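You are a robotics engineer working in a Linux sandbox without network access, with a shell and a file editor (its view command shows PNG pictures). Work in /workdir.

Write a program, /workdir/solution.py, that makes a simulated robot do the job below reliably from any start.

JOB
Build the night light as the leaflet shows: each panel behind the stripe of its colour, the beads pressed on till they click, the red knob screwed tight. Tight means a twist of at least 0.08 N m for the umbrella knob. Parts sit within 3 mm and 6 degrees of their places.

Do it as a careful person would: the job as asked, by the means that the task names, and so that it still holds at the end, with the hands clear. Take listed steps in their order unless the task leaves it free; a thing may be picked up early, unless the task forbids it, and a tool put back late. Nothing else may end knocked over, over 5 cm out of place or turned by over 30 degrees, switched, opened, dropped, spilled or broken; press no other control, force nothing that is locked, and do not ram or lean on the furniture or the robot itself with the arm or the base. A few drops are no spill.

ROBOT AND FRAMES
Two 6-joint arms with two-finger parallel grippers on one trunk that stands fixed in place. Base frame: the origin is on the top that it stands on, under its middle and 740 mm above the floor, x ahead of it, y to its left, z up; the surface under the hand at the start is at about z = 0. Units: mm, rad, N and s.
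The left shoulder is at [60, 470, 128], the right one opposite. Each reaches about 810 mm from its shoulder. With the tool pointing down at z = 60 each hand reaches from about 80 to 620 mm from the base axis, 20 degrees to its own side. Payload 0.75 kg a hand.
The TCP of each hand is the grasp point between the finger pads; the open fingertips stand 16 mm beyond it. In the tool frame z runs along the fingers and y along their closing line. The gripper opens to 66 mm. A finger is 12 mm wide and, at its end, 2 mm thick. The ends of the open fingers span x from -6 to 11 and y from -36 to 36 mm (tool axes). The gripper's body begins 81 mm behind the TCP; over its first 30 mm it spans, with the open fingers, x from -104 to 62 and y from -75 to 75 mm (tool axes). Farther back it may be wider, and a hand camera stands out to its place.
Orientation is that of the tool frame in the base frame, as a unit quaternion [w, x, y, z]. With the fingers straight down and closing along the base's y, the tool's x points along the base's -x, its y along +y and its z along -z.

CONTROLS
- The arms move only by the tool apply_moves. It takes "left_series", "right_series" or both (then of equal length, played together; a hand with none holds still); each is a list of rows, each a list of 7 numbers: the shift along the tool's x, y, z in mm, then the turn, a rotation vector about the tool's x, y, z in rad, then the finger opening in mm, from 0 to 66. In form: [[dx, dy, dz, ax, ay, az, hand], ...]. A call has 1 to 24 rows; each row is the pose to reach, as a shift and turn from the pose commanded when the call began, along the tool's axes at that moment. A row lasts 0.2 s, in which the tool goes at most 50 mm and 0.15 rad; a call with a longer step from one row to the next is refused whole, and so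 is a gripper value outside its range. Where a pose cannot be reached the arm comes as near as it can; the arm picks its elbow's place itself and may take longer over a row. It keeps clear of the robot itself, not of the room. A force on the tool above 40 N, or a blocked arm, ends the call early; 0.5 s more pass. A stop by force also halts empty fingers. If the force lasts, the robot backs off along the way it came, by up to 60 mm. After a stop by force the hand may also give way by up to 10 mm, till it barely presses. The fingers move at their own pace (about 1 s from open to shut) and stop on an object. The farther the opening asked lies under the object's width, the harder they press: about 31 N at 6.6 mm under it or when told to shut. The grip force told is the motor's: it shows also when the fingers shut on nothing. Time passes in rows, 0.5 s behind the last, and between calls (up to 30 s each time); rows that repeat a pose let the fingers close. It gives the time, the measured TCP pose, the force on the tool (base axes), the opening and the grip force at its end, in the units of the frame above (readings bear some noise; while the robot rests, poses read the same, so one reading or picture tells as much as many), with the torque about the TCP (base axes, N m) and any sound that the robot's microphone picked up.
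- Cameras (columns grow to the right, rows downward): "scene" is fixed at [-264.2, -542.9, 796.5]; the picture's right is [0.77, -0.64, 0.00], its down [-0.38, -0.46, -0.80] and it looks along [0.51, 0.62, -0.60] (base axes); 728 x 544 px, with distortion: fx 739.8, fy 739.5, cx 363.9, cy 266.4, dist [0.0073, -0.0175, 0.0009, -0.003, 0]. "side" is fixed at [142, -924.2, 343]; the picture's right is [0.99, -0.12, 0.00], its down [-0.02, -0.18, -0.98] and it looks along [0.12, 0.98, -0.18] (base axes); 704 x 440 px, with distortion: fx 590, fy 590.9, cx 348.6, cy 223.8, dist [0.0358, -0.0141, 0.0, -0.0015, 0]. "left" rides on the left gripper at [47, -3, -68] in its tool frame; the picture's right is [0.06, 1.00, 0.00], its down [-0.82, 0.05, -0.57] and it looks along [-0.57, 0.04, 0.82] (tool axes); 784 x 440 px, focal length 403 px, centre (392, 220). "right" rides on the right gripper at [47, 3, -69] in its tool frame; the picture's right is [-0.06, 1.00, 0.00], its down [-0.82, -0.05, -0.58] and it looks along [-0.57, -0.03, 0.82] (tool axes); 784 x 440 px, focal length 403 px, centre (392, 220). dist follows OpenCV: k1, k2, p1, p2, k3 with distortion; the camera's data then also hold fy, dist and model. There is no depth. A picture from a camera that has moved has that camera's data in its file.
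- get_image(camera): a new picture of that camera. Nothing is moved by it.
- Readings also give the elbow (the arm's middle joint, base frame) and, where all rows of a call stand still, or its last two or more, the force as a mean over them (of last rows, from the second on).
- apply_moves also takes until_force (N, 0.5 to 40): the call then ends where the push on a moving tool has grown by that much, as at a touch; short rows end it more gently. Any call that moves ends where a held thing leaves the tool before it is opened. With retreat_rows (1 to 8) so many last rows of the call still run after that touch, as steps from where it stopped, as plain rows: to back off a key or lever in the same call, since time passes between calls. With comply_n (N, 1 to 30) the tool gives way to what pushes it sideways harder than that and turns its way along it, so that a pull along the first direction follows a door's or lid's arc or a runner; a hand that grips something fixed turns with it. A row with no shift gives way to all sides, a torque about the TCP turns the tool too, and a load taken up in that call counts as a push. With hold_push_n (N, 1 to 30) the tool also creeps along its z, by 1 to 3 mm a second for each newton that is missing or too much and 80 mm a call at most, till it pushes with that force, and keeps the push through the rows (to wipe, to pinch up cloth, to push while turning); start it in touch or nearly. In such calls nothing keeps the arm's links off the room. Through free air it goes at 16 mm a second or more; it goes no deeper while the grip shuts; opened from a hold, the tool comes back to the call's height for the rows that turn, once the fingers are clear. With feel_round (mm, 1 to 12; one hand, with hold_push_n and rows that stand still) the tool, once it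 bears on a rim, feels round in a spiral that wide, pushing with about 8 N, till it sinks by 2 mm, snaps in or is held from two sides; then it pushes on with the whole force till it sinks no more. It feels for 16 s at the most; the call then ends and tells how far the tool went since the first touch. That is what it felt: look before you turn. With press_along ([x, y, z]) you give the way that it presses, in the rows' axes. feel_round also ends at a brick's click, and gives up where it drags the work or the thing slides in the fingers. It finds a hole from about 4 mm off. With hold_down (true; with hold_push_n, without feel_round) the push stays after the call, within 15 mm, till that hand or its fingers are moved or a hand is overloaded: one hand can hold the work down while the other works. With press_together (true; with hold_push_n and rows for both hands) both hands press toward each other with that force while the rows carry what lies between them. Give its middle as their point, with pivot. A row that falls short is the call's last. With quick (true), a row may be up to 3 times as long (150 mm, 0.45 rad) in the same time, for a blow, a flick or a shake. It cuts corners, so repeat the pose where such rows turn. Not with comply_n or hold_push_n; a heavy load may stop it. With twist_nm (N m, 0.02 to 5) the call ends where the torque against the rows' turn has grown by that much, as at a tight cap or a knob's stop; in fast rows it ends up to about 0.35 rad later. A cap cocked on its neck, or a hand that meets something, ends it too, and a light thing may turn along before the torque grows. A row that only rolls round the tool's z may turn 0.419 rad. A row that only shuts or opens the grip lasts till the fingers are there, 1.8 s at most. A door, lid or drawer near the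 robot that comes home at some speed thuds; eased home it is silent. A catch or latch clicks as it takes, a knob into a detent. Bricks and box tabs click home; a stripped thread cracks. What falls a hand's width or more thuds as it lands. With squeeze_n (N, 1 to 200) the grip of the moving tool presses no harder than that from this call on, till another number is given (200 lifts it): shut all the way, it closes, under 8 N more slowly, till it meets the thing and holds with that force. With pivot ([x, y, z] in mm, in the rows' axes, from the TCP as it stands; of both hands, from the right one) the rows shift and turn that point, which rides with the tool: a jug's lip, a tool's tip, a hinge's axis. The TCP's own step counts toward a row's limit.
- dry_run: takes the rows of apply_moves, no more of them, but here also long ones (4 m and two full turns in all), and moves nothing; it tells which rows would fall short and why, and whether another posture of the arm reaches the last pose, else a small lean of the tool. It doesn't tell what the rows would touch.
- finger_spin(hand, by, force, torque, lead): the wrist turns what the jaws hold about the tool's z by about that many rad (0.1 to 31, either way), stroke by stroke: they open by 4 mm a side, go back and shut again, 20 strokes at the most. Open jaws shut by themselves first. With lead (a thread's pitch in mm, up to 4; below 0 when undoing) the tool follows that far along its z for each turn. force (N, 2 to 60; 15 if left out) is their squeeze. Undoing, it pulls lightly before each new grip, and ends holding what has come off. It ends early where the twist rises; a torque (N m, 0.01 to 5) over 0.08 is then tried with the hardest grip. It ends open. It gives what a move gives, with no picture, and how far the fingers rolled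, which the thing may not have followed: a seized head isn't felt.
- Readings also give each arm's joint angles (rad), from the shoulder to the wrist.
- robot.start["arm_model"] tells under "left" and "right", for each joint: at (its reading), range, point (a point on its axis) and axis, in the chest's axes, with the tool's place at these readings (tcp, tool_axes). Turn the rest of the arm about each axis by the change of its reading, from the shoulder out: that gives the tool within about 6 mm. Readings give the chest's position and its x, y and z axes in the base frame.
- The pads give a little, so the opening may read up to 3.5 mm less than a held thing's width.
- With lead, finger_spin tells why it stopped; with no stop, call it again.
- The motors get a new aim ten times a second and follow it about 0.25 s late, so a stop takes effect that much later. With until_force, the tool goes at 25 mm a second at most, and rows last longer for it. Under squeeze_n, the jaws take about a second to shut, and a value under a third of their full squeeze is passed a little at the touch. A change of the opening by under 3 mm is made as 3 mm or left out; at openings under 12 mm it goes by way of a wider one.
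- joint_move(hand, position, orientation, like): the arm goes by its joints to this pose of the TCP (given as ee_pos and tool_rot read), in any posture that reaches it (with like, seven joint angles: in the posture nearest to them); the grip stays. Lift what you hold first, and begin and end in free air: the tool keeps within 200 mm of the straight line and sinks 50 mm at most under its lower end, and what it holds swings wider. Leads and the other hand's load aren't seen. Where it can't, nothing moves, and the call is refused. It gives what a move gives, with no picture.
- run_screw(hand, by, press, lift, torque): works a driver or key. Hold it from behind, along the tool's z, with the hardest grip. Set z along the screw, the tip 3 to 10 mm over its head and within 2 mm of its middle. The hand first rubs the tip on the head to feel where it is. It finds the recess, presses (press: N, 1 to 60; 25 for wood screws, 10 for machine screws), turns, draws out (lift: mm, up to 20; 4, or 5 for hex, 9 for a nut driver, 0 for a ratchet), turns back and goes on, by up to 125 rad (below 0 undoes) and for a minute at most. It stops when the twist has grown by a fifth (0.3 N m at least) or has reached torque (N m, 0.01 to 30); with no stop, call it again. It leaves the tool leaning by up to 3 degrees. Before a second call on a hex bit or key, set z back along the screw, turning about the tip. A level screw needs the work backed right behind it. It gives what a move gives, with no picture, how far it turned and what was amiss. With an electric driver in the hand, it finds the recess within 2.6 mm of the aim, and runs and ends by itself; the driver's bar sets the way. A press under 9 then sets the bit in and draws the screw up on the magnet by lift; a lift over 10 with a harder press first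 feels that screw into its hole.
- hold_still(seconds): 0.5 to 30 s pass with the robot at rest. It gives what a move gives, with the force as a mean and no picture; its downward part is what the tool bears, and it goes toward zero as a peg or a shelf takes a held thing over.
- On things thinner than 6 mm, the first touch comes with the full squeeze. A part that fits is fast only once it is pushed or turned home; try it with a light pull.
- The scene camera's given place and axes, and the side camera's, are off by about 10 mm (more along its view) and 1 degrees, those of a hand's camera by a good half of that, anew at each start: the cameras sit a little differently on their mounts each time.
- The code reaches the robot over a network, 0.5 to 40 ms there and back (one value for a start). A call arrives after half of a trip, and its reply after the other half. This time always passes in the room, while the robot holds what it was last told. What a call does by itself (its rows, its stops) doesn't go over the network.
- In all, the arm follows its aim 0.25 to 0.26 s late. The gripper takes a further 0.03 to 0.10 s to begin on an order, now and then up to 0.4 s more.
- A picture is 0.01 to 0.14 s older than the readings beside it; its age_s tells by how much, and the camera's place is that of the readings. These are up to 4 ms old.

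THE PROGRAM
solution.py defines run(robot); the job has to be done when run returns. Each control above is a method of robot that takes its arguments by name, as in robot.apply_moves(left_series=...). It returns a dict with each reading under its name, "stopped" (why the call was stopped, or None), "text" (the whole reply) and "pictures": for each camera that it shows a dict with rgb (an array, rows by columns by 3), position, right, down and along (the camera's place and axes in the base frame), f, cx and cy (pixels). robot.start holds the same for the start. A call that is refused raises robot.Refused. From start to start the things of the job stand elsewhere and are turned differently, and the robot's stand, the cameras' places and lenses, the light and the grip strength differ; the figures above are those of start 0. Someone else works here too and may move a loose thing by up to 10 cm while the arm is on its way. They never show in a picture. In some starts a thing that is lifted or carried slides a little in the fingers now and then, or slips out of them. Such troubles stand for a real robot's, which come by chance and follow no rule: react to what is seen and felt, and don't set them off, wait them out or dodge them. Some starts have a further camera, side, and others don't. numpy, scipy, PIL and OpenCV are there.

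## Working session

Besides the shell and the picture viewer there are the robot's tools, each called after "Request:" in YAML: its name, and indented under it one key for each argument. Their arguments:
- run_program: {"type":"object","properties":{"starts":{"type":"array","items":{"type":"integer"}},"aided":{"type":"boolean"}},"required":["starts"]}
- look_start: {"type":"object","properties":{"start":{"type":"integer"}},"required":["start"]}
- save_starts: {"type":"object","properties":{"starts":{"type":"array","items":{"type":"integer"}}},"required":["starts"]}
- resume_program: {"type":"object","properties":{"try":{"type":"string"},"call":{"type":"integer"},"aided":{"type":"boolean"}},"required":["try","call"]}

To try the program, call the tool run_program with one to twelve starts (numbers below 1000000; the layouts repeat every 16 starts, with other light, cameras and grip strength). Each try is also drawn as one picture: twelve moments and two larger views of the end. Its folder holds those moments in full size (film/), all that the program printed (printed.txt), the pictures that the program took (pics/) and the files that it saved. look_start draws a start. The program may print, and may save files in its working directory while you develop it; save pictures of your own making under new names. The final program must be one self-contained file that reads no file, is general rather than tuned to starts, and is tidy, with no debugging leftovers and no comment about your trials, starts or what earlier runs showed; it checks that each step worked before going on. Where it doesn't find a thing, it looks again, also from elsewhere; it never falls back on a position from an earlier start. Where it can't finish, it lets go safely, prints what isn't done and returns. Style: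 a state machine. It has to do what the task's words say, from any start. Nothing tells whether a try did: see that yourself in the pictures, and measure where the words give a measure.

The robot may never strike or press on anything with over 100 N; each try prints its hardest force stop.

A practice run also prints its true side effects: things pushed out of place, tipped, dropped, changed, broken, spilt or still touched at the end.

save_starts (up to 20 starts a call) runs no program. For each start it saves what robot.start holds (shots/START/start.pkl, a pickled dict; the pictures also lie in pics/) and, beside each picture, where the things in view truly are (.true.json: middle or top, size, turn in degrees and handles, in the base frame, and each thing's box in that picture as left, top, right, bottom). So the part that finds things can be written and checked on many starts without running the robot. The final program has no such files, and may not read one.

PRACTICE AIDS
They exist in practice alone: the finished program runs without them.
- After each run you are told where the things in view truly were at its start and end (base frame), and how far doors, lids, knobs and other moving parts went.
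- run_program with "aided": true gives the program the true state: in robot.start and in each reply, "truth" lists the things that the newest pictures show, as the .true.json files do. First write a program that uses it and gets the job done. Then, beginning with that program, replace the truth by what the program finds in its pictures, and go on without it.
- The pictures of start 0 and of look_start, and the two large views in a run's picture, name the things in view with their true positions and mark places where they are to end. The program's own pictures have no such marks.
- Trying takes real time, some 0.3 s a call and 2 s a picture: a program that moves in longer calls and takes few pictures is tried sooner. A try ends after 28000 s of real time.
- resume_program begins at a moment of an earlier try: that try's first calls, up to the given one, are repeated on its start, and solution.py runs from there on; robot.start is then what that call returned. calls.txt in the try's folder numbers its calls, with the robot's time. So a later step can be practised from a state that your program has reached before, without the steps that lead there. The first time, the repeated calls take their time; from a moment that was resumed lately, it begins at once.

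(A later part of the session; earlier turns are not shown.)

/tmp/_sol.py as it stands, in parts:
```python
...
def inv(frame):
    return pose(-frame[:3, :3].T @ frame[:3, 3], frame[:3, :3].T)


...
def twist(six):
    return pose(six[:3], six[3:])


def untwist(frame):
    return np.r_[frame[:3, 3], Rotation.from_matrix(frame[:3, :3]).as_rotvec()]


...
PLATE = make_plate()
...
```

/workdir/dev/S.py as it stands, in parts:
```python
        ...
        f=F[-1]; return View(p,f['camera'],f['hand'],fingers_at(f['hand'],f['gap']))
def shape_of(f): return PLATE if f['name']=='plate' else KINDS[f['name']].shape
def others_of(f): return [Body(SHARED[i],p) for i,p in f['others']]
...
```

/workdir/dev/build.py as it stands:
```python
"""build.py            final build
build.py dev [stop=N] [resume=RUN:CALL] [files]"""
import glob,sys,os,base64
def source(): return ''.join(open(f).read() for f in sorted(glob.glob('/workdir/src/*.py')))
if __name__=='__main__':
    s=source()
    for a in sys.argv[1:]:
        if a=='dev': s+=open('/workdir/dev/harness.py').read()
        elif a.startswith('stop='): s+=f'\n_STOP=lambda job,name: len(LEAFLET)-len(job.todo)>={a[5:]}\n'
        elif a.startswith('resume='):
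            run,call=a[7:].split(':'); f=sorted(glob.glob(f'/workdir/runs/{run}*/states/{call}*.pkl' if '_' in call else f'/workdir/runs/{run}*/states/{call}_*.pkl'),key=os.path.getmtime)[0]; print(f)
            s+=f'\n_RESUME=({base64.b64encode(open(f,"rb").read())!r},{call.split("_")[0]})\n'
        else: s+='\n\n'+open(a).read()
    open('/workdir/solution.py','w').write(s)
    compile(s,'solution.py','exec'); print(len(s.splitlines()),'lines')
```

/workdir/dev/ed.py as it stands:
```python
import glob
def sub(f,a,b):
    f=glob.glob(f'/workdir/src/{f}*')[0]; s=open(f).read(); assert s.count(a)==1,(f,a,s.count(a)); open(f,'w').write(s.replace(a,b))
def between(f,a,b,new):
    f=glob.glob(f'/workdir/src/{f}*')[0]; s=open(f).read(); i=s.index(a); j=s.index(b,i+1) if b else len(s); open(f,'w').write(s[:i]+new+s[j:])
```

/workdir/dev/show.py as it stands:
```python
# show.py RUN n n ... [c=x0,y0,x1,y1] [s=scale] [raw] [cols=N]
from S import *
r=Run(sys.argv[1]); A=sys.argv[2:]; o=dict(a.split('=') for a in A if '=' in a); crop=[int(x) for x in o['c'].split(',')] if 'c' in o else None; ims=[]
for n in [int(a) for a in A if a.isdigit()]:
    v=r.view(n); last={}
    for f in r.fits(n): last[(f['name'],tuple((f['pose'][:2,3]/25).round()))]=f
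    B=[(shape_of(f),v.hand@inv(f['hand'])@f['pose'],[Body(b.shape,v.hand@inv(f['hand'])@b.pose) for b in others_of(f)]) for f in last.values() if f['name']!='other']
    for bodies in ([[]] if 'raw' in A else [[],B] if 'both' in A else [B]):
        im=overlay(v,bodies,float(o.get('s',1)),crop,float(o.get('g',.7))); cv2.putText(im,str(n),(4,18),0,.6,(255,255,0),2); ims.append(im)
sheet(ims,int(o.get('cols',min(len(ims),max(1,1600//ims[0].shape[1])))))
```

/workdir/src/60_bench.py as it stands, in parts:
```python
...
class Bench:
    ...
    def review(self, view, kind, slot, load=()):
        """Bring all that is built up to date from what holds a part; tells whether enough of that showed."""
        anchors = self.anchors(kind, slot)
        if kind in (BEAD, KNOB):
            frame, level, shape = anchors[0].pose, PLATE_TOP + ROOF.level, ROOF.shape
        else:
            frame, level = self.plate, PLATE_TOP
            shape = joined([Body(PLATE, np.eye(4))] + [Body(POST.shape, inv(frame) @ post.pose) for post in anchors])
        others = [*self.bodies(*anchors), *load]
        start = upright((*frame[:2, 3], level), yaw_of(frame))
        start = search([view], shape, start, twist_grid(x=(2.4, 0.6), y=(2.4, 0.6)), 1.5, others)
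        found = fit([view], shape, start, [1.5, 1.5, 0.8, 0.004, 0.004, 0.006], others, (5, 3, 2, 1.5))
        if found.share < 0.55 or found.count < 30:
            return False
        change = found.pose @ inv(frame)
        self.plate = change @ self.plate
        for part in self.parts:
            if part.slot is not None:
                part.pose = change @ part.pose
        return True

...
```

```bash
cd /workdir; sed -n '/== .* approach blue panel/,$p' runs/021_start38/trace.txt | cut -c1-190 | head -90
```

```text
== 215 t=219 real=326 approach blue panel 0
  move#216 travel x3 to [326.4 406.8 115.7] err [-0.01  0.01 -1.58  0.04 -0.25 -0.27] F [ 5.7 -1.8  0.6] gap 23.2
    fit#218 locate blue panel v1 s1.00 n83 [-0.72  0.48  0.59  0.14  0.1   0.09]
== 218 t=224 real=330 take blue panel 0
  move#219 take x1 to [326.4 406.3  91.3] err [-0.42  1.    0.51  0.09 -0.12  0.05] F [-0.1  0.   3.2] gap 23.2
    fit#220 refit blue panel v1 s1.00 n96 [-0.13 -0.07  0.87 -0.14 -0.03  0.02]
  move#221 take x1 to [326.5 406.1  83.9] err [ 0.16  0.9  -0.17 -0.02 -0.3  -0.02] F [0.  0.2 3.3] gap 23.2
    fit#222 refit blue panel v1 s0.94 n103 [ 0.05 -0.13  1.12 -0.15 -0.02  0.01]
    fit#224 check_load blue panel v1 s0.27 n104 [-0.03  0.12 -0.05  0.04 -0.02 -0.1 ]
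    fit#224 check_load blue panel v1 s0.93 n104 [ 0.01  0.37 -0.12 -0.14  0.01  0.01]
  move#225 get_clear x1 to [326.7 406.1 105.3] err [-0.71  0.67 -1.46  0.03  0.21  0.13] F [ 1.3  0.2 -3.7] gap 2.8
    fit#226 check_load blue panel v1 s0.80 n108 [-0.01  0.03  0.01  0.26 -0.03 -0.04]
    fit#226 check_load blue panel v1 s0.88 n110 [ 0.69  0.04 -0.94  0.4   0.78 -0.07]
== 226 t=228 real=336 bring blue panel 0
  move#228 travel x3 to [352.5 205.5 218.2] err [-2.39  0.94 -1.41  0.2   0.3   0.29] F [-3.8  4.3 -2. ] gap 2.8 off [ -2.74   1.22 119.54]
    fit#230 check_load blue panel v1 s0.60 n110 [-0.04  0.07 -0.02 -0.08 -0.04  0.04]
    fit#230 check_load blue panel v1 s0.91 n106 [-1.32  0.02  1.77 -0.01 -1.38 -0.01]
    fit#230 review other v1 s0.84 n234 [-0.17  0.64 -0.15 -0.14  0.04  0.12]
== 230 t=237 real=345 line_up blue panel 0
  move#231 line_up x1 to [352.8 206.9 195.2] err [-0.92 -0.15 -0.46  0.01  0.13  0.15] F [1.5 0.3 2.1] gap 2.8 off [-1.06 -0.14 97.54]
  move#232 line_up x1 to [352.8 206.9 189.7] err [-0.54 -0.46 -1.13 -0.   -0.03  0.06] F [ 0.4 -0.5  2.6] gap 2.8 off [-0.49 -0.47 91.37]
    fit#233 check_load blue panel v1 s0.96 n106 [-0.03 -0.    0.01  0.01 -0.05  0.02]
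    fit#233 check_load blue panel v1 s0.95 n108 [ 0.27 -0.02 -0.4   0.03  0.32  0.04]
    fit#233 check_load blue panel v2 s0.94 n212 [-0.15  0.    0.17  0.   -0.2   0.02]
    fit#233 review other v1 s0.85 n255 [-0.18  0.11  0.22 -0.3   0.09  0.  ]
  move#234 line_up x1 to [351.  207.1 195.1] err [-0.51  0.5  -0.16 -0.12  0.04  0.14] F [ 2.6 -0.3 -3. ] gap 2.8 off [-0.53  0.33 97.86]
  move#235 line_up x1 to [351.  207.1 189.6] err [-0.41 -0.53 -0.84  0.04  0.04 -0.26] F [0.5 0.  3.2] gap 2.8 off [-0.53 -0.48 91.65]
    fit#236 check_load blue panel v1 s0.96 n106 [0.   0.   0.01 0.   0.01 0.  ]
    fit#236 check_load blue panel v1 s0.93 n108 [ 0.34 -0.01 -0.45  0.02  0.42 -0.  ]
    fit#236 check_load blue panel v3 s0.93 n318 [-0.14  0.01  0.21 -0.01 -0.16  0.  ]
    fit#236 review other v1 s0.78 n209 [-0.22  0.04 -0.45  0.19  0.04 -0.2 ]
  move#237 line_up x1 to [347.7 205.1 193.6] err [-1.78 -0.78 -0.5  -0.09  0.07  0.03] F [ 1.3 -0.6 -3.4] gap 2.8 off [-1.88 -0.9  97.52]
  move#238 line_up x1 to [347.7 205.1 188.1] err [-0.41 -1.38  0.53 -0.18 -0.16 -0.05] F [ 0.1 -1.1  5.4] gap 2.8 off [-0.2  -1.63 93.07]
    fit#239 check_load blue panel v1 s0.95 n105 [-0.01 -0.    0.02  0.01 -0.03  0.02]
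    fit#239 check_load blue panel v1 s0.86 n100 [ 0.02 -0.01 -1.56 -0.05 -1.29  0.02]
    fit#239 check_load blue panel v4 s0.96 n416 [-0.13  0.    0.19  0.   -0.16  0.01]
    fit#239 review other v1 s0.64 n259 [-0.38  0.82 -0.44  0.09  0.53 -0.26]
  move#240 line_up x1 to [343.1 204.2 191.4] err [-0.53  0.09 -0.27  0.21  0.21  0.13] F [ 5.4 -3.1 -0.2] gap 2.8 off [-0.79  0.39 97.68]
  move#241 line_up x1 to [343.1 204.2 185.9] err [ 0.06 -0.53  1.06  0.03 -0.11  0.22] F [ 3.6 -2.4  2.7] gap 2.8 off [ 0.27 -0.49 93.56]
    fit#242 check_load blue panel v1 s0.93 n104 [ 0.01  0.    0.    0.03 -0.01  0.01]
    fit#242 check_load blue panel v1 s0.92 n107 [ 0.65 -0.01 -0.91  0.1   0.76  0.02]
    fit#242 check_load blue panel v4 s0.95 n416 [-0.    0.    0.02  0.01 -0.    0.01]
    fit#242 review other v1 s0.55 n354 [-0.08  1.54 -0.42  0.59  0.07 -0.2 ]
== 242 t=245 real=358 insert blue panel 0
  move#243 lower_to x1 to [333.  201.  174.7] err [-0.02  1.22 -0.18 -0.23 -0.11  0.25] F [ 4.  -4.6  0.4] gap 2.8 off [ 0.2   0.91 84.88]
    fit#244 check_load blue panel v1 s0.96 n100 [ 0.02 -0.01  0.01  0.01  0.01  0.  ]
    fit#244 check_load blue panel v1 s0.96 n101 [ 0.07 -0.01 -0.06  0.01  0.07  0.01]
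    fit#244 check_load blue panel v4 s0.96 n400 [ 0.02 -0.   -0.02  0.01  0.02  0.  ]
    fit#244 review other v1 s0.41 n389 [-0.39  0.01 -0.07  0.11  0.21 -0.41]
  move#245 lower_to x1 to [333.  200.9 159.7] err [ 0.05 -0.24 -1.06 -0.23 -0.07 -0.13] F [-0.2  0.1  2.8] gap 2.8 off [ 0.12 -0.56 68.99]
    fit#246 check_load blue panel v1 s0.95 n100 [ 0.01 -0.01 -0.   -0.    0.   -0.  ]
    fit#246 check_load blue panel v1 s0.95 n98 [ 0.04 -0.01 -0.05 -0.    0.04 -0.  ]
    fit#246 check_load blue panel v4 s0.96 n392 [ 0. -0.  0.  0. -0.  0.]
    fit#246 review other v1 s0.35 n384 [-0.07 -0.57 -0.21 -0.11 -0.15 -0.18]
  move#247 lower_to x1 to [333.  200.9  88.7] err [ 2.64  0.97  9.05 -0.76 -0.84  0.06] F [-1.3  4.5 26.9] gap 3.2 off [ 3.84 -0.1   8.24]
    fit#248 check_load blue panel v1 s0.24 n29 [-0. -0. -0. -0. -0.  0.]
    fit#248 check_load blue panel v1 s0.93 n14 [ 0.02  0.71 -0.91  0.63  0.12  0.39]
    fit#248 review other v1 s0.28 n219 [-0.29 -0.33  0.19 -0.1   0.18  0.15]
  move#249 lower_to7 x1 to [332.3 200.9  87.7] err [ 3.41  0.95  9.86 -0.87 -0.85 -0.13] F [-1.1  3.9 31.5] gap 3.2 off [ 4.57 -0.25  9.1 ]
    fit#250 check_load blue panel v1 s0.23 n13 [-0.    0.07 -0.01  0.03 -0.   -0.03]
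    fit#250 check_load blue panel v1 s1.00 n14 [-0.02  0.23 -0.3   0.21  0.07  0.21]
    fit#250 review other v1 s0.29 n7 [ 0.16 -0.   -0.02  0.   -0.    0.01]
  move#251 insert x1 to [335.9 201.7 186.2] err [-0.99 -1.05 -1.17 -0.29 -0.08 -0.07] F [ 0.7  0.1 -4.2] gap 2.8 off [ 3.83 -1.91 96.91]
== 251 t=255 real=376 line_up blue panel 0
  move#252 line_up x1 to [332.  201.  186.4] err [ 0.39 -1.19 -1.71 -0.01  0.14  0.1 ] F [-3.5  4.3 -2. ] gap 2.8 off [ 0.22 -1.2  96.29]
  move#253 line_up x1 to [332.  201.  180.9] err [-0.42 -0.61 -0.38  0.14  0.14  0.04] F [ 3.9 -5.3  0.8] gap 2.8 off [-0.61 -0.42 92.09]
    fit#254 check_load blue panel v1 s0.23 n94 [ 0.02 -0.01  0.03  0.08  0.03 -0.05]
    fit#254 check_load blue panel v1 s0.94 n104 [ 0.23 -0.93  0.78 -0.75 -0.13 -0.61]
    fit#254 review other v1 s0.40 n384 [ 0.27 -0.03 -0.23 -0.12 -0.29 -0.06]
== 254 t=257 real=379 insert blue panel 0
  move#255 lower_to x1 to [333.  200.7 174.2] err [-0.38  0.33 -0.68  0.09  0.06  0.09] F [-0.1 -0.4  2.4] gap 2.8 off [-0.44  0.46 84.29]
    fit#256 check_load blue panel v1 s0.97 n100 [-0.01 -0.   -0.   -0.03 -0.01  0.01]
    fit#256 check_load blue panel v1 s0.97 n102 [-0.13  0.    0.16 -0.06 -0.15  0.01]
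    fit#256 check_load blue panel v2 s0.96 n200 [-0.08  0.    0.09 -0.03 -0.09  0.  ]
    fit#256 review other v1 s0.42 n395 [ 0.    0.51 -0.36 -0.04 -0.1  -0.22]
  move#257 lower_to x1 to [333.  200.8 159.3] err [-0.02  0.22  0.23 -0.18 -0.09 -0.28] F [-0.1 -0.2  2.6] gap 2.8 off [ 0.04 -0.02 70.27]
    fit#258 check_load blue panel v1 s0.96 n98 [-0.   -0.   -0.   -0.02 -0.01 -0.01]
    fit#258 check_load blue panel v1 s0.96 n98 [-0.02 -0.    0.01 -0.04 -0.03 -0.01]
    fit#258 check_load blue panel v3 s0.96 n294 [-0.03  0.    0.04 -0.02 -0.04 -0.01]
    fit#258 review other v1 s0.39 n373 [-0.17  0.58 -0.54 -0.11  0.23 -0.38]
  move#259 lower_to x1 to [333.  200.8  88.3] err [ 1.69  0.04  9.09 -0.77 -0.89 -0.02] F [-1.7  3.3 23.9] gap 3.2 off [ 2.93 -1.04  8.29]
    fit#260 check_load blue panel v1 s0.22 n32 [ 0.    0.02  0.    0.01  0.   -0.01]
    fit#260 check_load blue panel v1 s0.93 n14 [ 0.02  0.56 -0.66  0.5   0.09  0.33]
    fit#260 review other v1 s0.27 n241 [-0.02 -0.27  0.36 -0.24  0.17  0.3 ]
  move#261 lower_to7 x1 to [332.4 200.8  87.7] err [ 2.9  -0.33  9.62 -0.8  -0.79 -0.21] F [-1.9  4.9 29.4] gap 3.2 off [ 3.94 -1.44  8.83]
    fit#262 check_load blue panel v1 s0.00 n14 [-0.    0.02 -0.    0.01 -0.   -0.01]
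    fit#262 check_load blue panel v1 s1.00 n14 [-0.02  0.33 -0.44  0.31  0.12  0.34]
    fit#262 review other v1 s0.26 n288 [-0.27  0.2  -0.08 -0.08  0.08 -0.06]
  move#263 insert x1 to [335.7 200.5 186.1] err [-0.35 -0.53 -0.65 -0.06  0.3  -0.14] F [ 1.2 -1.9 -3.2] gap 2.8 off [ 3.89 -1.13 97.35]
== 263 t=266 real=392 line_up blue panel 0
```

```bash
cd /workdir/dev && python3 - <<'E'
from ed import *
sub('60',"change = found.pose @ inv(frame)","change = twist(untwist(found.pose @ inv(frame)))")
E
cd .. ; for s in 33 34 35 36 37 38; do echo "--- $s"; grep "^plate" runs/021_start$s/trace.txt | cut -c1-520; grep "^==" runs/021_start$s/trace.txt | awk '{printf "%s:%s ", $2, substr($5,1,4)}' | cut -c1-900; echo; done
```

```text
--- 33
plate [302.78 184.09  18.  ] -0.18043554511346352 [('light', [107.0, 133.0]), ('post', [277.0, 314.0]), ('post', [381.0, 314.0]), ('post', [225.0, 315.0]), ('post', [329.0, 314.0]), ('blue panel', [325.0, 409.0]), ('green panel', [241.0, 410.0]), ('yellow panel', [283.0, 410.0]), ('pink panel', [367.0, 409.0]), ('roof', [389.0, -18.0]), ('bead', [158.0, 295.0]), ('bead', [181.0, 250.0]), ('bead', [184.0, 86.0]), ('bead', [168.0, 201.0]), ('knob', [162.0, -39.0])]
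0:star 32:choo 32:appr 35:take 43:brin 46:line 49:inse 53:rele 56:insp 57:adva 57:choo 57:appr 60:take 68:brin 71:line 74:inse 78:rele 81:insp 82:adva 82:choo 82:appr 85:take 93:brin 96:line 102:inse 106:rele 109:insp 110:adva 110:choo 110:appr 113:take 121:brin 124:line 127:inse 131:rele 134:insp 135:adva 135:choo 135:appr 138:take 146:brin 149:line 158:inse 162:rele 165:insp 166:adva 166:choo 166:appr 169:take 177:brin 181:line 187:inse 195:rele 198:insp 199:adva 199:choo 199:appr 202:take 210:brin 213:line 219:inse 227:rele 230:insp 231:adva 231:choo 231:appr 234:take 242:brin 245:line 257:inse 268:line 277:inse 286:line 292:inse 301:line 313:inse 322:line 331:inse 335:reco 338:brin 338:reco 341:brin 341:reco 344:brin 344:reco 347:brin 347:reco 350:brin 350:reco 353:brin 353:reco 356:brin 356:give 

--- 34
plate [293.91 238.85  18.  ] 0.8028483033007766 [('light', [204.0, 114.0]), ('post', [266.0, 369.0]), ('post', [318.0, 370.0]), ('post', [370.0, 371.0]), ('post', [214.0, 369.0]), ('blue panel', [312.0, 465.0]), ('green panel', [227.0, 463.0]), ('yellow panel', [270.0, 464.0]), ('pink panel', [355.0, 467.0]), ('roof', [347.0, 17.0]), ('bead', [119.0, 345.0]), ('bead', [140.0, 199.0]), ('bead', [134.0, 261.0]), ('bead', [190.0, 269.0]), ('knob', [132.0, 41.0])]
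0:star 32:choo 32:appr 35:take 43:brin 46:line 49:inse 53:rele 56:insp 57:adva 57:choo 57:appr 60:take 68:brin 71:line 74:inse 78:rele 81:insp 82:adva 82:choo 82:appr 85:take 93:brin 96:line 102:inse 106:rele 109:insp 110:adva 110:choo 110:appr 113:take 121:brin 124:line 127:inse 131:rele 134:insp 135:adva 135:choo 135:appr 138:take 146:brin 149:line 161:inse 165:rele 168:insp 169:adva 169:choo 169:appr 172:take 180:brin 184:line 190:inse 196:rele 199:insp 200:adva 200:choo 200:appr 203:take 211:brin 214:line 217:inse 223:rele 226:insp 227:adva 227:choo 227:appr 230:take 238:brin 241:line 247:inse 253:rele 256:insp 257:adva 257:choo 257:appr 260:choo 260:seek 263:choo 263:appr 266:take 274:brin 277:line 280:inse 286:rele 289:insp 290:adva 290:choo 290:appr 293:take 301:brin 304:line 307:inse 311:rele 314:insp 315:adva 315:choo 315:appr 318:take 326:brin 329:line 332:inse 336:rele 339:ins

--- 35
plate [296.84 186.5   18.  ] 0.2916012526508347 [('light', [133.0, 156.0]), ('post', [270.0, 316.0]), ('post', [374.0, 317.0]), ('post', [322.0, 317.0]), ('post', [218.0, 316.0]), ('blue panel', [317.0, 412.0]), ('green panel', [233.0, 411.0]), ('yellow panel', [274.0, 412.0]), ('pink panel', [359.0, 412.0]), ('roof', [358.0, -38.0]), ('bead', [134.0, 294.0]), ('bead', [172.0, 254.0]), ('bead', [180.0, 149.0]), ('bead', [181.0, 105.0]), ('knob', [221.0, 38.0])]
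0:star 32:choo 32:appr 35:take 43:brin 46:line 49:inse 53:rele 56:insp 57:adva 57:choo 57:appr 60:take 68:brin 71:line 74:inse 78:rele 81:insp 82:adva 82:choo 82:appr 85:take 93:brin 96:line 102:inse 106:rele 109:insp 110:adva 110:choo 110:appr 113:take 121:brin 124:line 127:inse 133:rele 136:insp 137:adva 137:choo 137:appr 140:take 148:brin 151:line 160:inse 164:rele 167:insp 168:adva 168:choo 168:appr 171:take 179:brin 183:line 189:inse 195:rele 198:insp 199:adva 199:choo 199:appr 202:take 210:brin 213:line 216:inse 222:rele 225:insp 226:adva 226:choo 226:appr 229:take 237:brin 240:line 249:inse 255:rele 258:insp 269:reco 270:choo 270:appr 273:take 281:brin 284:line 287:inse 292:line 304:inse 313:line 325:inse 330:reco 333:brin 333:reco 336:brin 336:reco 339:brin 339:reco 342:brin 342:reco 345:brin 345:reco 348:brin 348:give 

--- 36
plate [302.37 182.66  18.  ] -0.298064237480702 [('light', [109.0, 81.0]), ('post', [277.0, 313.0]), ('post', [225.0, 313.0]), ('post', [381.0, 312.0]), ('post', [329.0, 313.0]), ('blue panel', [324.0, 408.0]), ('green panel', [241.0, 408.0]), ('yellow panel', [283.0, 408.0]), ('pink panel', [367.0, 408.0]), ('roof', [356.0, -56.0]), ('bead', [164.0, 249.0]), ('bead', [154.0, 142.0]), ('bead', [295.0, 76.0]), ('bead', [179.0, 59.0]), ('knob', [210.0, 4.0])]
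0:star 32:choo 32:appr 36:take 44:brin 47:line 53:inse 57:rele 60:insp 61:adva 61:choo 61:appr 64:take 72:brin 75:line 87:inse 91:rele 94:insp 95:adva 95:choo 95:appr 98:take 106:brin 109:line 112:inse 116:rele 119:insp 120:adva 120:choo 120:appr 123:take 131:brin 134:line 137:inse 142:line 145:inse 150:line 162:inse 168:rele 171:insp 172:adva 172:choo 172:appr 175:take 183:brin 186:line 195:inse 199:rele 202:insp 203:adva 203:choo 203:appr 206:take 214:brin 218:line 227:inse 233:rele 236:insp 237:adva 237:choo 237:appr 240:take 248:brin 251:line 254:inse 260:rele 263:insp 264:adva 264:choo 264:appr 267:take 275:brin 278:line 281:inse 290:line 296:inse 305:reco 308:brin 308:reco 311:brin 311:reco 314:brin 314:reco 317:brin 317:reco 320:brin 320:reco 323:brin 323:reco 326:brin 326:give 

--- 37
plate [302.26 188.7   18.  ] 0.8151663190671178 [('light', [145.0, 76.0]), ('post', [274.0, 319.0]), ('post', [379.0, 320.0]), ('post', [327.0, 319.0]), ('post', [222.0, 318.0]), ('blue panel', [321.0, 415.0]), ('green panel', [236.0, 414.0]), ('yellow panel', [278.0, 415.0]), ('pink panel', [363.0, 416.0]), ('roof', [481.0, -46.0]), ('bead', None), ('bead', [139.0, 252.0]), ('bead', [178.0, 239.0]), ('bead', [151.0, 167.0]), ('knob', None)]
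0:star 32:choo 32:appr 35:take 43:brin 46:line 49:inse 53:rele 56:insp 57:adva 57:choo 57:appr 60:take 68:brin 71:line 77:inse 81:rele 84:insp 85:adva 85:choo 85:appr 88:take 96:brin 99:line 111:inse 115:rele 118:insp 119:adva 119:choo 119:appr 122:take 130:brin 133:line 136:inse 140:rele 143:insp 144:adva 144:choo 144:appr 147:take 155:brin 158:line 167:inse 171:rele 174:insp 175:adva 175:choo 175:appr 178:take 186:brin 189:line 192:inse 198:rele 201:insp 202:adva 202:choo 202:appr 205:take 213:brin 216:line 219:inse 227:rele 230:insp 231:adva 231:choo 231:appr 234:take 242:brin 245:line 251:inse 259:rele 262:insp 263:adva 263:choo 263:appr 266:take 274:brin 277:line 280:inse 287:line 290:inse 301:line 313:inse 321:rele 324:insp 336:reco 337:choo 337:appr 340:take 348:brin 351:line 357:inse 365:rele 368:insp 369:adva 369:choo 369:appr 372:take 381:brin 384:line 387:inse 391:rele 394:ins

--- 38
plate [311.3  193.07  18.  ] 1.5150735812565572 [('light', [149.0, 116.0]), ('post', [282.0, 323.0]), ('post', [230.0, 321.0]), ('post', [386.0, 326.0]), ('post', [334.0, 324.0]), ('blue panel', [327.0, 419.0]), ('green panel', [242.0, 417.0]), ('yellow panel', [284.0, 418.0]), ('pink panel', [369.0, 420.0]), ('roof', [331.0, -77.0]), ('bead', [308.0, 56.0]), ('bead', [220.0, 44.0]), ('bead', [167.0, 236.0]), ('bead', [149.0, 199.0]), ('knob', [158.0, 36.0])]
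0:star 32:choo 32:appr 35:take 43:brin 46:line 49:inse 55:rele 58:insp 59:adva 59:choo 59:appr 62:take 70:brin 73:line 85:inse 90:line 102:inse 106:rele 109:insp 110:adva 110:choo 110:appr 113:take 121:brin 124:line 130:inse 134:rele 137:insp 138:adva 138:choo 138:appr 141:take 149:brin 152:line 161:inse 167:rele 170:insp 171:adva 171:choo 171:appr 174:take 182:brin 185:line 197:inse 202:line 205:inse 211:rele 214:insp 215:adva 215:choo 215:appr 218:take 226:brin 230:line 242:inse 251:line 254:inse 263:line 272:inse 281:line 284:inse 293:line 299:inse 307:reco 310:brin 313:line 316:inse 325:line 337:inse 346:line 349:inse 358:line 364:inse 373:line 385:inse 392:reco 395:brin 399:line 411:inse 416:reco 419:brin 422:line 425:inse 434:line 443:inse 456:line 468:inse 481:line 493:inse 500:reco 503:brin 503:reco 506:brin 506:reco 509:brin 509:reco 512:brin 512:give 
```

```bash
cd /workdir && show(){ sed -n "/^== $2 /,/^== $3 /p" runs/021_start$1/trace.txt | grep -v check_load | cut -c1-175; }; show 36 131 168; echo; show 38 70 106
```

```text
== 131 t=160 real=234 bring post 2
  move#132 travel x3 to [264.2 140.7 104. ] err [-1.23  0.9  -0.08  0.15  0.01  0.04] F [ 0.9 -0.8  2.7] gap 17.1 off [-1.24  1.05 25.92]
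    fit#134 review other v1 s0.61 n215 [-0.1   0.24 -0.26  0.14  0.1   0.04]
== 134 t=165 real=241 line_up post 2
  move#135 line_up x1 to [264.3 140.7  97.5] err [ 0.03  0.16 -0.87  0.01  0.15  0.06] F [0.  0.4 0.7] gap 17.1 off [-0.13  0.17 19.14]
  move#136 line_up x1 to [264.3 140.7  92. ] err [ 0.64 -0.37 -0.39  0.12  0.15 -0.05] F [ 0.2 -1.1  2.9] gap 17.1 off [ 0.48 -0.23 14.13]
    fit#137 review other v1 s0.70 n197 [-0.03  0.02 -0.05 -0.05  0.14  0.08]
== 137 t=167 real=243 insert post 2
  move#138 lower_to x1 to [264.4 140.8  84.9] err [ 0.6  -0.65  3.51  0.2  -0.01  0.01] F [ 0.6  0.5 14.7] gap 17.1 off [ 0.61 -0.45 10.51]
    fit#139 review other v1 s0.75 n185 [ 0.21 -0.22  0.07 -0.04  0.13  0.  ]
  move#140 lower_to7 x1 to [264.5 140.6  85.1] err [ 0.34 -0.02  3.15  0.06 -0.04 -0.02] F [ 0.   2.  19.2] gap 17.1 off [ 0.37  0.04 10.15]
    fit#141 review other v1 s0.71 n192 [ 0.    0.24 -0.14 -0.01  0.2   0.08]
  move#142 insert x1 to [265.1 140.1  97.8] err [ 0.63 -1.54  0.21  0.07 -0.06 -0.08] F [-0.3  0.3 -4. ] gap 17.1 off [ 1.06 -1.95 20.2 ]
== 142 t=170 real=249 line_up post 2
  move#143 line_up x1 to [264.5 140.8  97.9] err [-0.16 -0.09 -0.9  -0.04  0.03  0.12] F [ 2.9 -5.9 -0.1] gap 17.1 off [-0.19 -0.14 19.1 ]
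  move#144 line_up x1 to [264.5 140.8  92.4] err [ 0.26  0.37 -0.92 -0.03 -0.09  0.14] F [ 0.5 -2.2  2.5] gap 17.1 off [ 0.36  0.33 13.57]
    fit#145 review other v1 s0.71 n202 [ 0.22 -0.04 -0.09  0.06  0.19  0.02]
== 145 t=172 real=251 insert post 2
  move#146 lower_to x1 to [264.2 140.7  84.9] err [ 0.04  0.47  3.37 -0.23 -0.19  0.02] F [-0.9  1.  15.7] gap 17.1 off [ 0.24  0.22 10.35]
    fit#147 review other v1 s0.73 n189 [-0.08  0.07  0.06 -0.02  0.21 -0.04]
  move#148 lower_to7 x1 to [264.1 140.9  85.1] err [ 0.13  0.3   3.06 -0.15 -0.29 -0.05] F [-1.5  2.3 16.9] gap 17.1 off [ 0.44  0.15 10.04]
    fit#149 review other v1 s0.75 n189 [ 0.1   0.08  0.05 -0.03  0.2   0.05]
  move#150 insert x1 to [264.3 140.8  98.1] err [-0.25  0.45 -0.12 -0.08  0.    0.01] F [ 0.7 -2.6 -2.9] gap 17.1 off [ 0.45  0.73 19.88]
== 150 t=175 real=257 line_up post 2
  move#151 line_up x1 to [263.8 140.2  98.1] err [-0.32 -0.21 -0.51 -0.02  0.09 -0.02] F [-1.7  5.2 -1.6] gap 17.1 off [-0.41 -0.24 19.5 ]
  move#152 line_up x1 to [263.8 140.2  92.6] err [-0.21 -0.05 -0.93 -0.02 -0.03 -0.01] F [ 0.9 -0.6  2.2] gap 17.1 off [-0.17 -0.07 13.57]
    fit#153 review other v1 s0.59 n199 [ 0.47 -0.18 -0.16  0.08  0.14 -0.34]
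  move#154 line_up x1 to [263.3 140.8  97.7] err [ 1.01 -1.03  0.41  0.07 -0.07  0.08] F [ 0.7 -0.3 -4. ] gap 17.1 off [ 1.08 -0.96 20.4 ]
  move#155 line_up x1 to [263.3 140.8  92.2] err [-0.29 -1.47 -1.31  0.08 -0.19  0.21] F [ 2.  -0.8  3. ] gap 17.1 off [-0.1  -1.41 13.18]
    fit#156 review other v1 s0.64 n190 [ 0.37  0.02 -0.08  0.03  0.17 -0.05]
  move#157 line_up x1 to [263.1 140.9  97.9] err [-0.39 -1.14 -0.72  0.05 -0.03  0.12] F [ 1.3 -0.9 -4.6] gap 17.1 off [-0.36 -1.09 19.28]
  move#158 line_up x1 to [263.1 140.9  92.4] err [ 0.15 -0.48 -1.42 -0.29  0.07  0.13] F [ 0.4 -1.5  2.6] gap 17.1 off [ 0.08 -0.8  13.09]
    fit#159 review other v1 s0.85 n184 [ 0.18 -0.26  0.03 -0.05  0.13  0.01]
  move#160 line_up x1 to [263.3 140.6  98. ] err [ 0.14 -0.51 -0.55  0.01 -0.18  0.18] F [ 0.6 -1.5 -3.8] gap 17.1 off [ 0.32 -0.51 19.44]
  move#161 line_up x1 to [263.3 140.6  92.5] err [-0.24  0.34 -1.47  0.13 -0.07  0.08] F [-0.9  1.5  1.1] gap 17.1 off [-0.17  0.47 13.03]
    fit#162 review other v1 s0.62 n192 [ 0.28 -0.11  0.04  0.05  0.14  0.01]
== 162 t=183 real=269 insert post 2
  move#163 lower_to x1 to [263.  141.   84.9] err [ 0.27  0.14  3.57  0.01 -0.    0.07] F [ 0.3  0.7 14.1] gap 17.1 off [ 0.27  0.14 10.57]
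    fit#164 review other v1 s0.80 n182 [0.2  0.08 0.01 0.01 0.21 0.09]
  move#165 lower_to7 x1 to [263.3 141.1  85. ] err [ 0.27  0.96  0.01  0.18 -0.07 -0.  ] F [ 2.4 -2.2  2.2] gap 17.1 off [0.34 1.15 7.  ]
    fit#166 review other v1 s0.70 n181 [ 0.27 -0.17  0.39 -0.04  0.11 -0.22]
  move#167 lower_to x1 to [262.2 139.4  77.3] err [1.31 1.03 0.86 0.41 0.15 0.26] F [-1.   2.2  8.5] gap 17.1 off [ 1.15  1.44 -0.13]
    fit#168 review other v1 s0.75 n142 [ 0.55 -0.46  0.29 -0.06  0.02  0.12]
== 168 t=186 real=277 release post 2

== 70 t=104 real=156 bring post 0
  move#71 travel x3 to [355.5 238.6 105.4] err [-0.6   1.22  0.92 -0.2   0.04  0.08] F [-4.   2.8 -0.6] gap 17.2 off [-0.64  1.   26.92]
    fit#73 review other v1 s0.91 n141 [-0.46  0.09  0.52 -0.01 -0.04  0.03]
== 73 t=110 real=165 line_up post 0
  move#74 line_up x1 to [355.7 236.9  99.7] err [ 1.69 -0.6   0.23 -0.15 -0.19 -0.04] F [-3.5  3.2  0.7] gap 17.2 off [ 1.89 -0.76 20.22]
  move#75 line_up x1 to [355.7 236.9  94.2] err [-0.46 -0.84 -0.55 -0.07 -0.18 -0.12] F [1.5 0.1 3.2] gap 17.2 off [-0.27 -0.91 13.94]
    fit#76 review other v1 s0.88 n146 [ 0.17 -0.24  0.06  0.04 -0.01  0.03]
  move#77 line_up x1 to [355.3 237.2  99.2] err [ 0.66 -0.98  0.03  0.15  0.34  0.08] F [ 0.9 -1.3 -3.7] gap 17.2 off [ 0.29 -0.82 20.06]
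  move#78 line_up x1 to [355.3 237.2  93.7] err [ 0.52  1.31 -0.18 -0.   -0.19 -0.14] F [ 1.1 -1.9  2. ] gap 17.2 off [ 0.73  1.32 14.31]
    fit#79 review other v1 s0.89 n146 [-0.42 -0.04  0.37  0.04 -0.02  0.02]
  move#80 line_up x1 to [355.4 237.2  99.5] err [-0.32 -0.   -1.93  0.25  0.23  0.04] F [ 0.1 -0.4 -3.7] gap 17.2 off [-0.56  0.26 18.08]
  move#81 line_up x1 to [355.4 237.2  94. ] err [-0.42 -0.65 -0.88  0.    0.25  0.09] F [ 0.4 -0.4  2.6] gap 17.2 off [-0.69 -0.66 13.64]
    fit#82 review other v1 s0.92 n141 [-0.24 -0.05  0.47 -0.01 -0.02 -0.01]
  move#83 line_up x1 to [355.8 237.2  99.6] err [ 1.14  0.19 -0.98 -0.01  0.37  0.18] F [ 0.5 -0.9 -4.3] gap 17.2 off [ 0.75  0.17 19.04]
  move#84 line_up x1 to [355.8 237.2  94.1] err [ 0.98  1.08  0.6  -0.05 -0.07  0.1 ] F [ 1.5 -1.3  1.7] gap 17.2 off [ 1.06  1.02 15.09]
    fit#85 review other v1 s0.88 n142 [ 0.07  0.27  0.08  0.05 -0.03 -0.02]
== 85 t=118 real=178 insert post 0
  move#86 lower_to x1 to [355.3 237.3  86.3] err [ 0.85 -0.54  3.86 -0.38 -0.39  0.05] F [-1.1  1.9 13.1] gap 17.2 off [ 1.27 -0.96 10.84]
    fit#87 review other v1 s0.89 n145 [-0.33  0.11  0.45  0.02 -0.02  0.06]
  move#88 lower_to7 x1 to [355.4 237.   86.6] err [ 0.77 -0.13  3.37 -0.06 -0.24 -0.15] F [-0.3  0.2 19.3] gap 17.2 off [ 1.03 -0.18 10.36]
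    fit#89 review other v1 s0.89 n142 [ 0.02  0.19  0.52  0.04 -0.04 -0.04]
  move#90 insert x1 to [356.5 236.5  99.6] err [ 0.39  0.05 -0.51  0.05  0.1   0.04] F [ 0.4 -0.6 -3.5] gap 17.2 off [ 1.26 -0.54 19.49]
== 90 t=122 real=183 line_up post 0
  move#91 line_up x1 to [355.4 237.2  99.7] err [ 0.31  0.26 -0.8   0.01  0.03 -0.21] F [ 6.3 -4.3 -0.5] gap 17.2 off [ 0.27  0.29 19.21]
  move#92 line_up x1 to [355.4 237.2  94.2] err [ 0.75  0.11  0.12  0.1   0.04 -0.04] F [ 0.1 -0.4  1.8] gap 17.2 off [ 0.71  0.22 14.62]
    fit#93 review other v1 s0.89 n141 [ 0.08  0.14  0.13  0.02 -0.03 -0.07]
  move#94 line_up x1 to [355.5 237.3  99.2] err [-0.4   0.65  0.13  0.14  0.03  0.1 ] F [ 0.7  0.3 -3.7] gap 17.2 off [-0.44  0.79 20.14]
  move#95 line_up x1 to [355.5 237.3  93.7] err [-0.62 -0.42  0.67 -0.23  0.06  0.26] F [ 0.1 -0.3  3.8] gap 17.2 off [-0.68 -0.68 15.17]
    fit#96 review other v1 s0.93 n139 [ 0.14  0.26  0.35  0.01 -0.01  0.04]
  move#97 line_up x1 to [355.7 237.   99.5] err [ 0.35  0.45 -0.18  0.15  0.01 -0.04] F [ 1.  -0.8 -3.6] gap 17.2 off [ 0.34  0.62 19.82]
  move#98 line_up x1 to [355.7 237.   94. ] err [ 0.05 -0.21  0.58 -0.11  0.04  0.23] F [ 0.5 -1.   1.9] gap 17.2 off [ 0.01 -0.34 15.08]
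    fit#99 review other v1 s0.91 n138 [-0.08  0.04  0.31  0.02 -0.01  0.02]
  move#100 line_up x1 to [355.6 237.1  99.4] err [-0.04  2.07 -0.7  -0.07  0.16 -0.17] F [ 0.8 -0.6 -3.6] gap 17.2 off [-0.21  2.01 19.31]
  move#101 line_up x1 to [355.6 237.1  93.9] err [ 0.21  2.09  0.24  0.02  0.06 -0.23] F [0.9 0.4 2. ] gap 17.2 off [ 0.15  2.13 14.74]
    fit#102 review other v1 s0.89 n143 [-0.01  0.09  0.51  0.03 -0.03 -0.  ]
== 102 t=129 real=195 insert post 0
  move#103 lower_to x1 to [355.6 237.1  86.6] err [ 0.65  0.28 -0.77  0.06  0.09  0.25] F [1.3 0.5 2.9] gap 17.2 off [0.56 0.32 6.23]
    fit#104 review other v1 s0.90 n143 [ 0.1   0.06  0.01  0.06  0.02 -0.04]
  move#105 lower_to x1 to [355.7 237.1  78.1] err [ 0.88 -0.21  1.44 -0.    0.06 -0.02] F [ 0.9  0.9 12.3] gap 17.2 off [ 0.81 -0.21  0.45]
    fit#106 review other v1 s0.90 n144 [-0.28  0.1   0.33  0.06 -0.01 -0.21]
== 106 t=131 real=200 release post 0
```

```bash
cd /workdir/dev && python3 - <<'E'
s=open('show.py').read()
s=s.replace("if f['name']!='other']","]")
open('show.py','w').write(s)
s=open('S.py').read()
s=s.replace("return PLATE if f['name']=='plate' else","return PLATE if f['name'] in ('plate','other') else")
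open('S.py','w').write(s)
E
python3 show.py 021_start36 137 159 both s=1 cols=2
```

```text
(no output)
```

View /workdir/v/a.png

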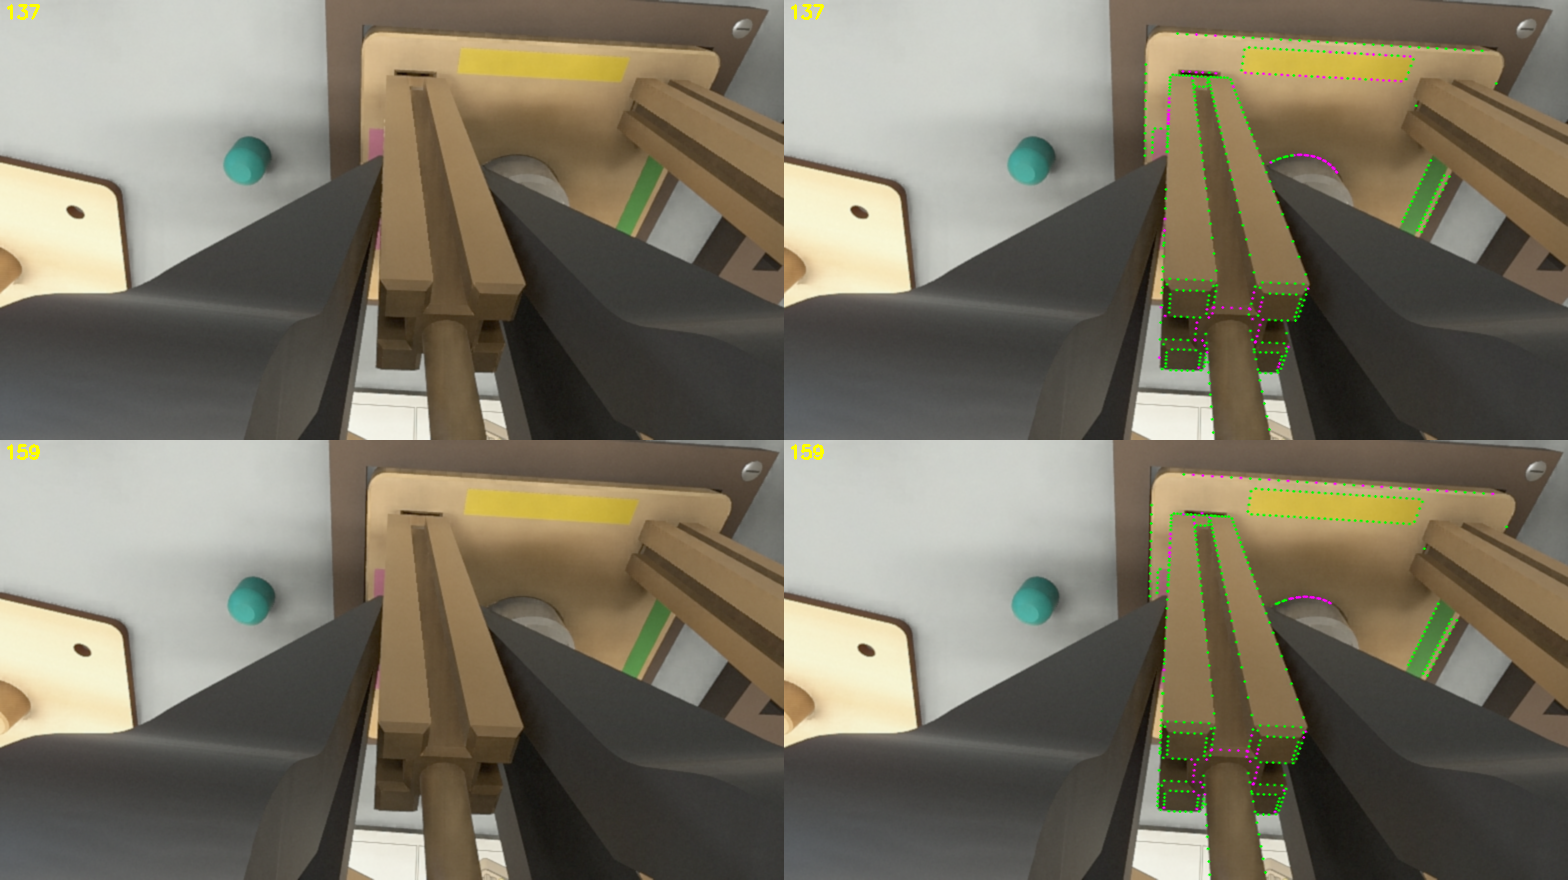

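```bash
cd /workdir/dev && python3 show.py 021_start36 137 159 both s=4 c=350,10,750,110 cols=1
```

```text
(no output)
```

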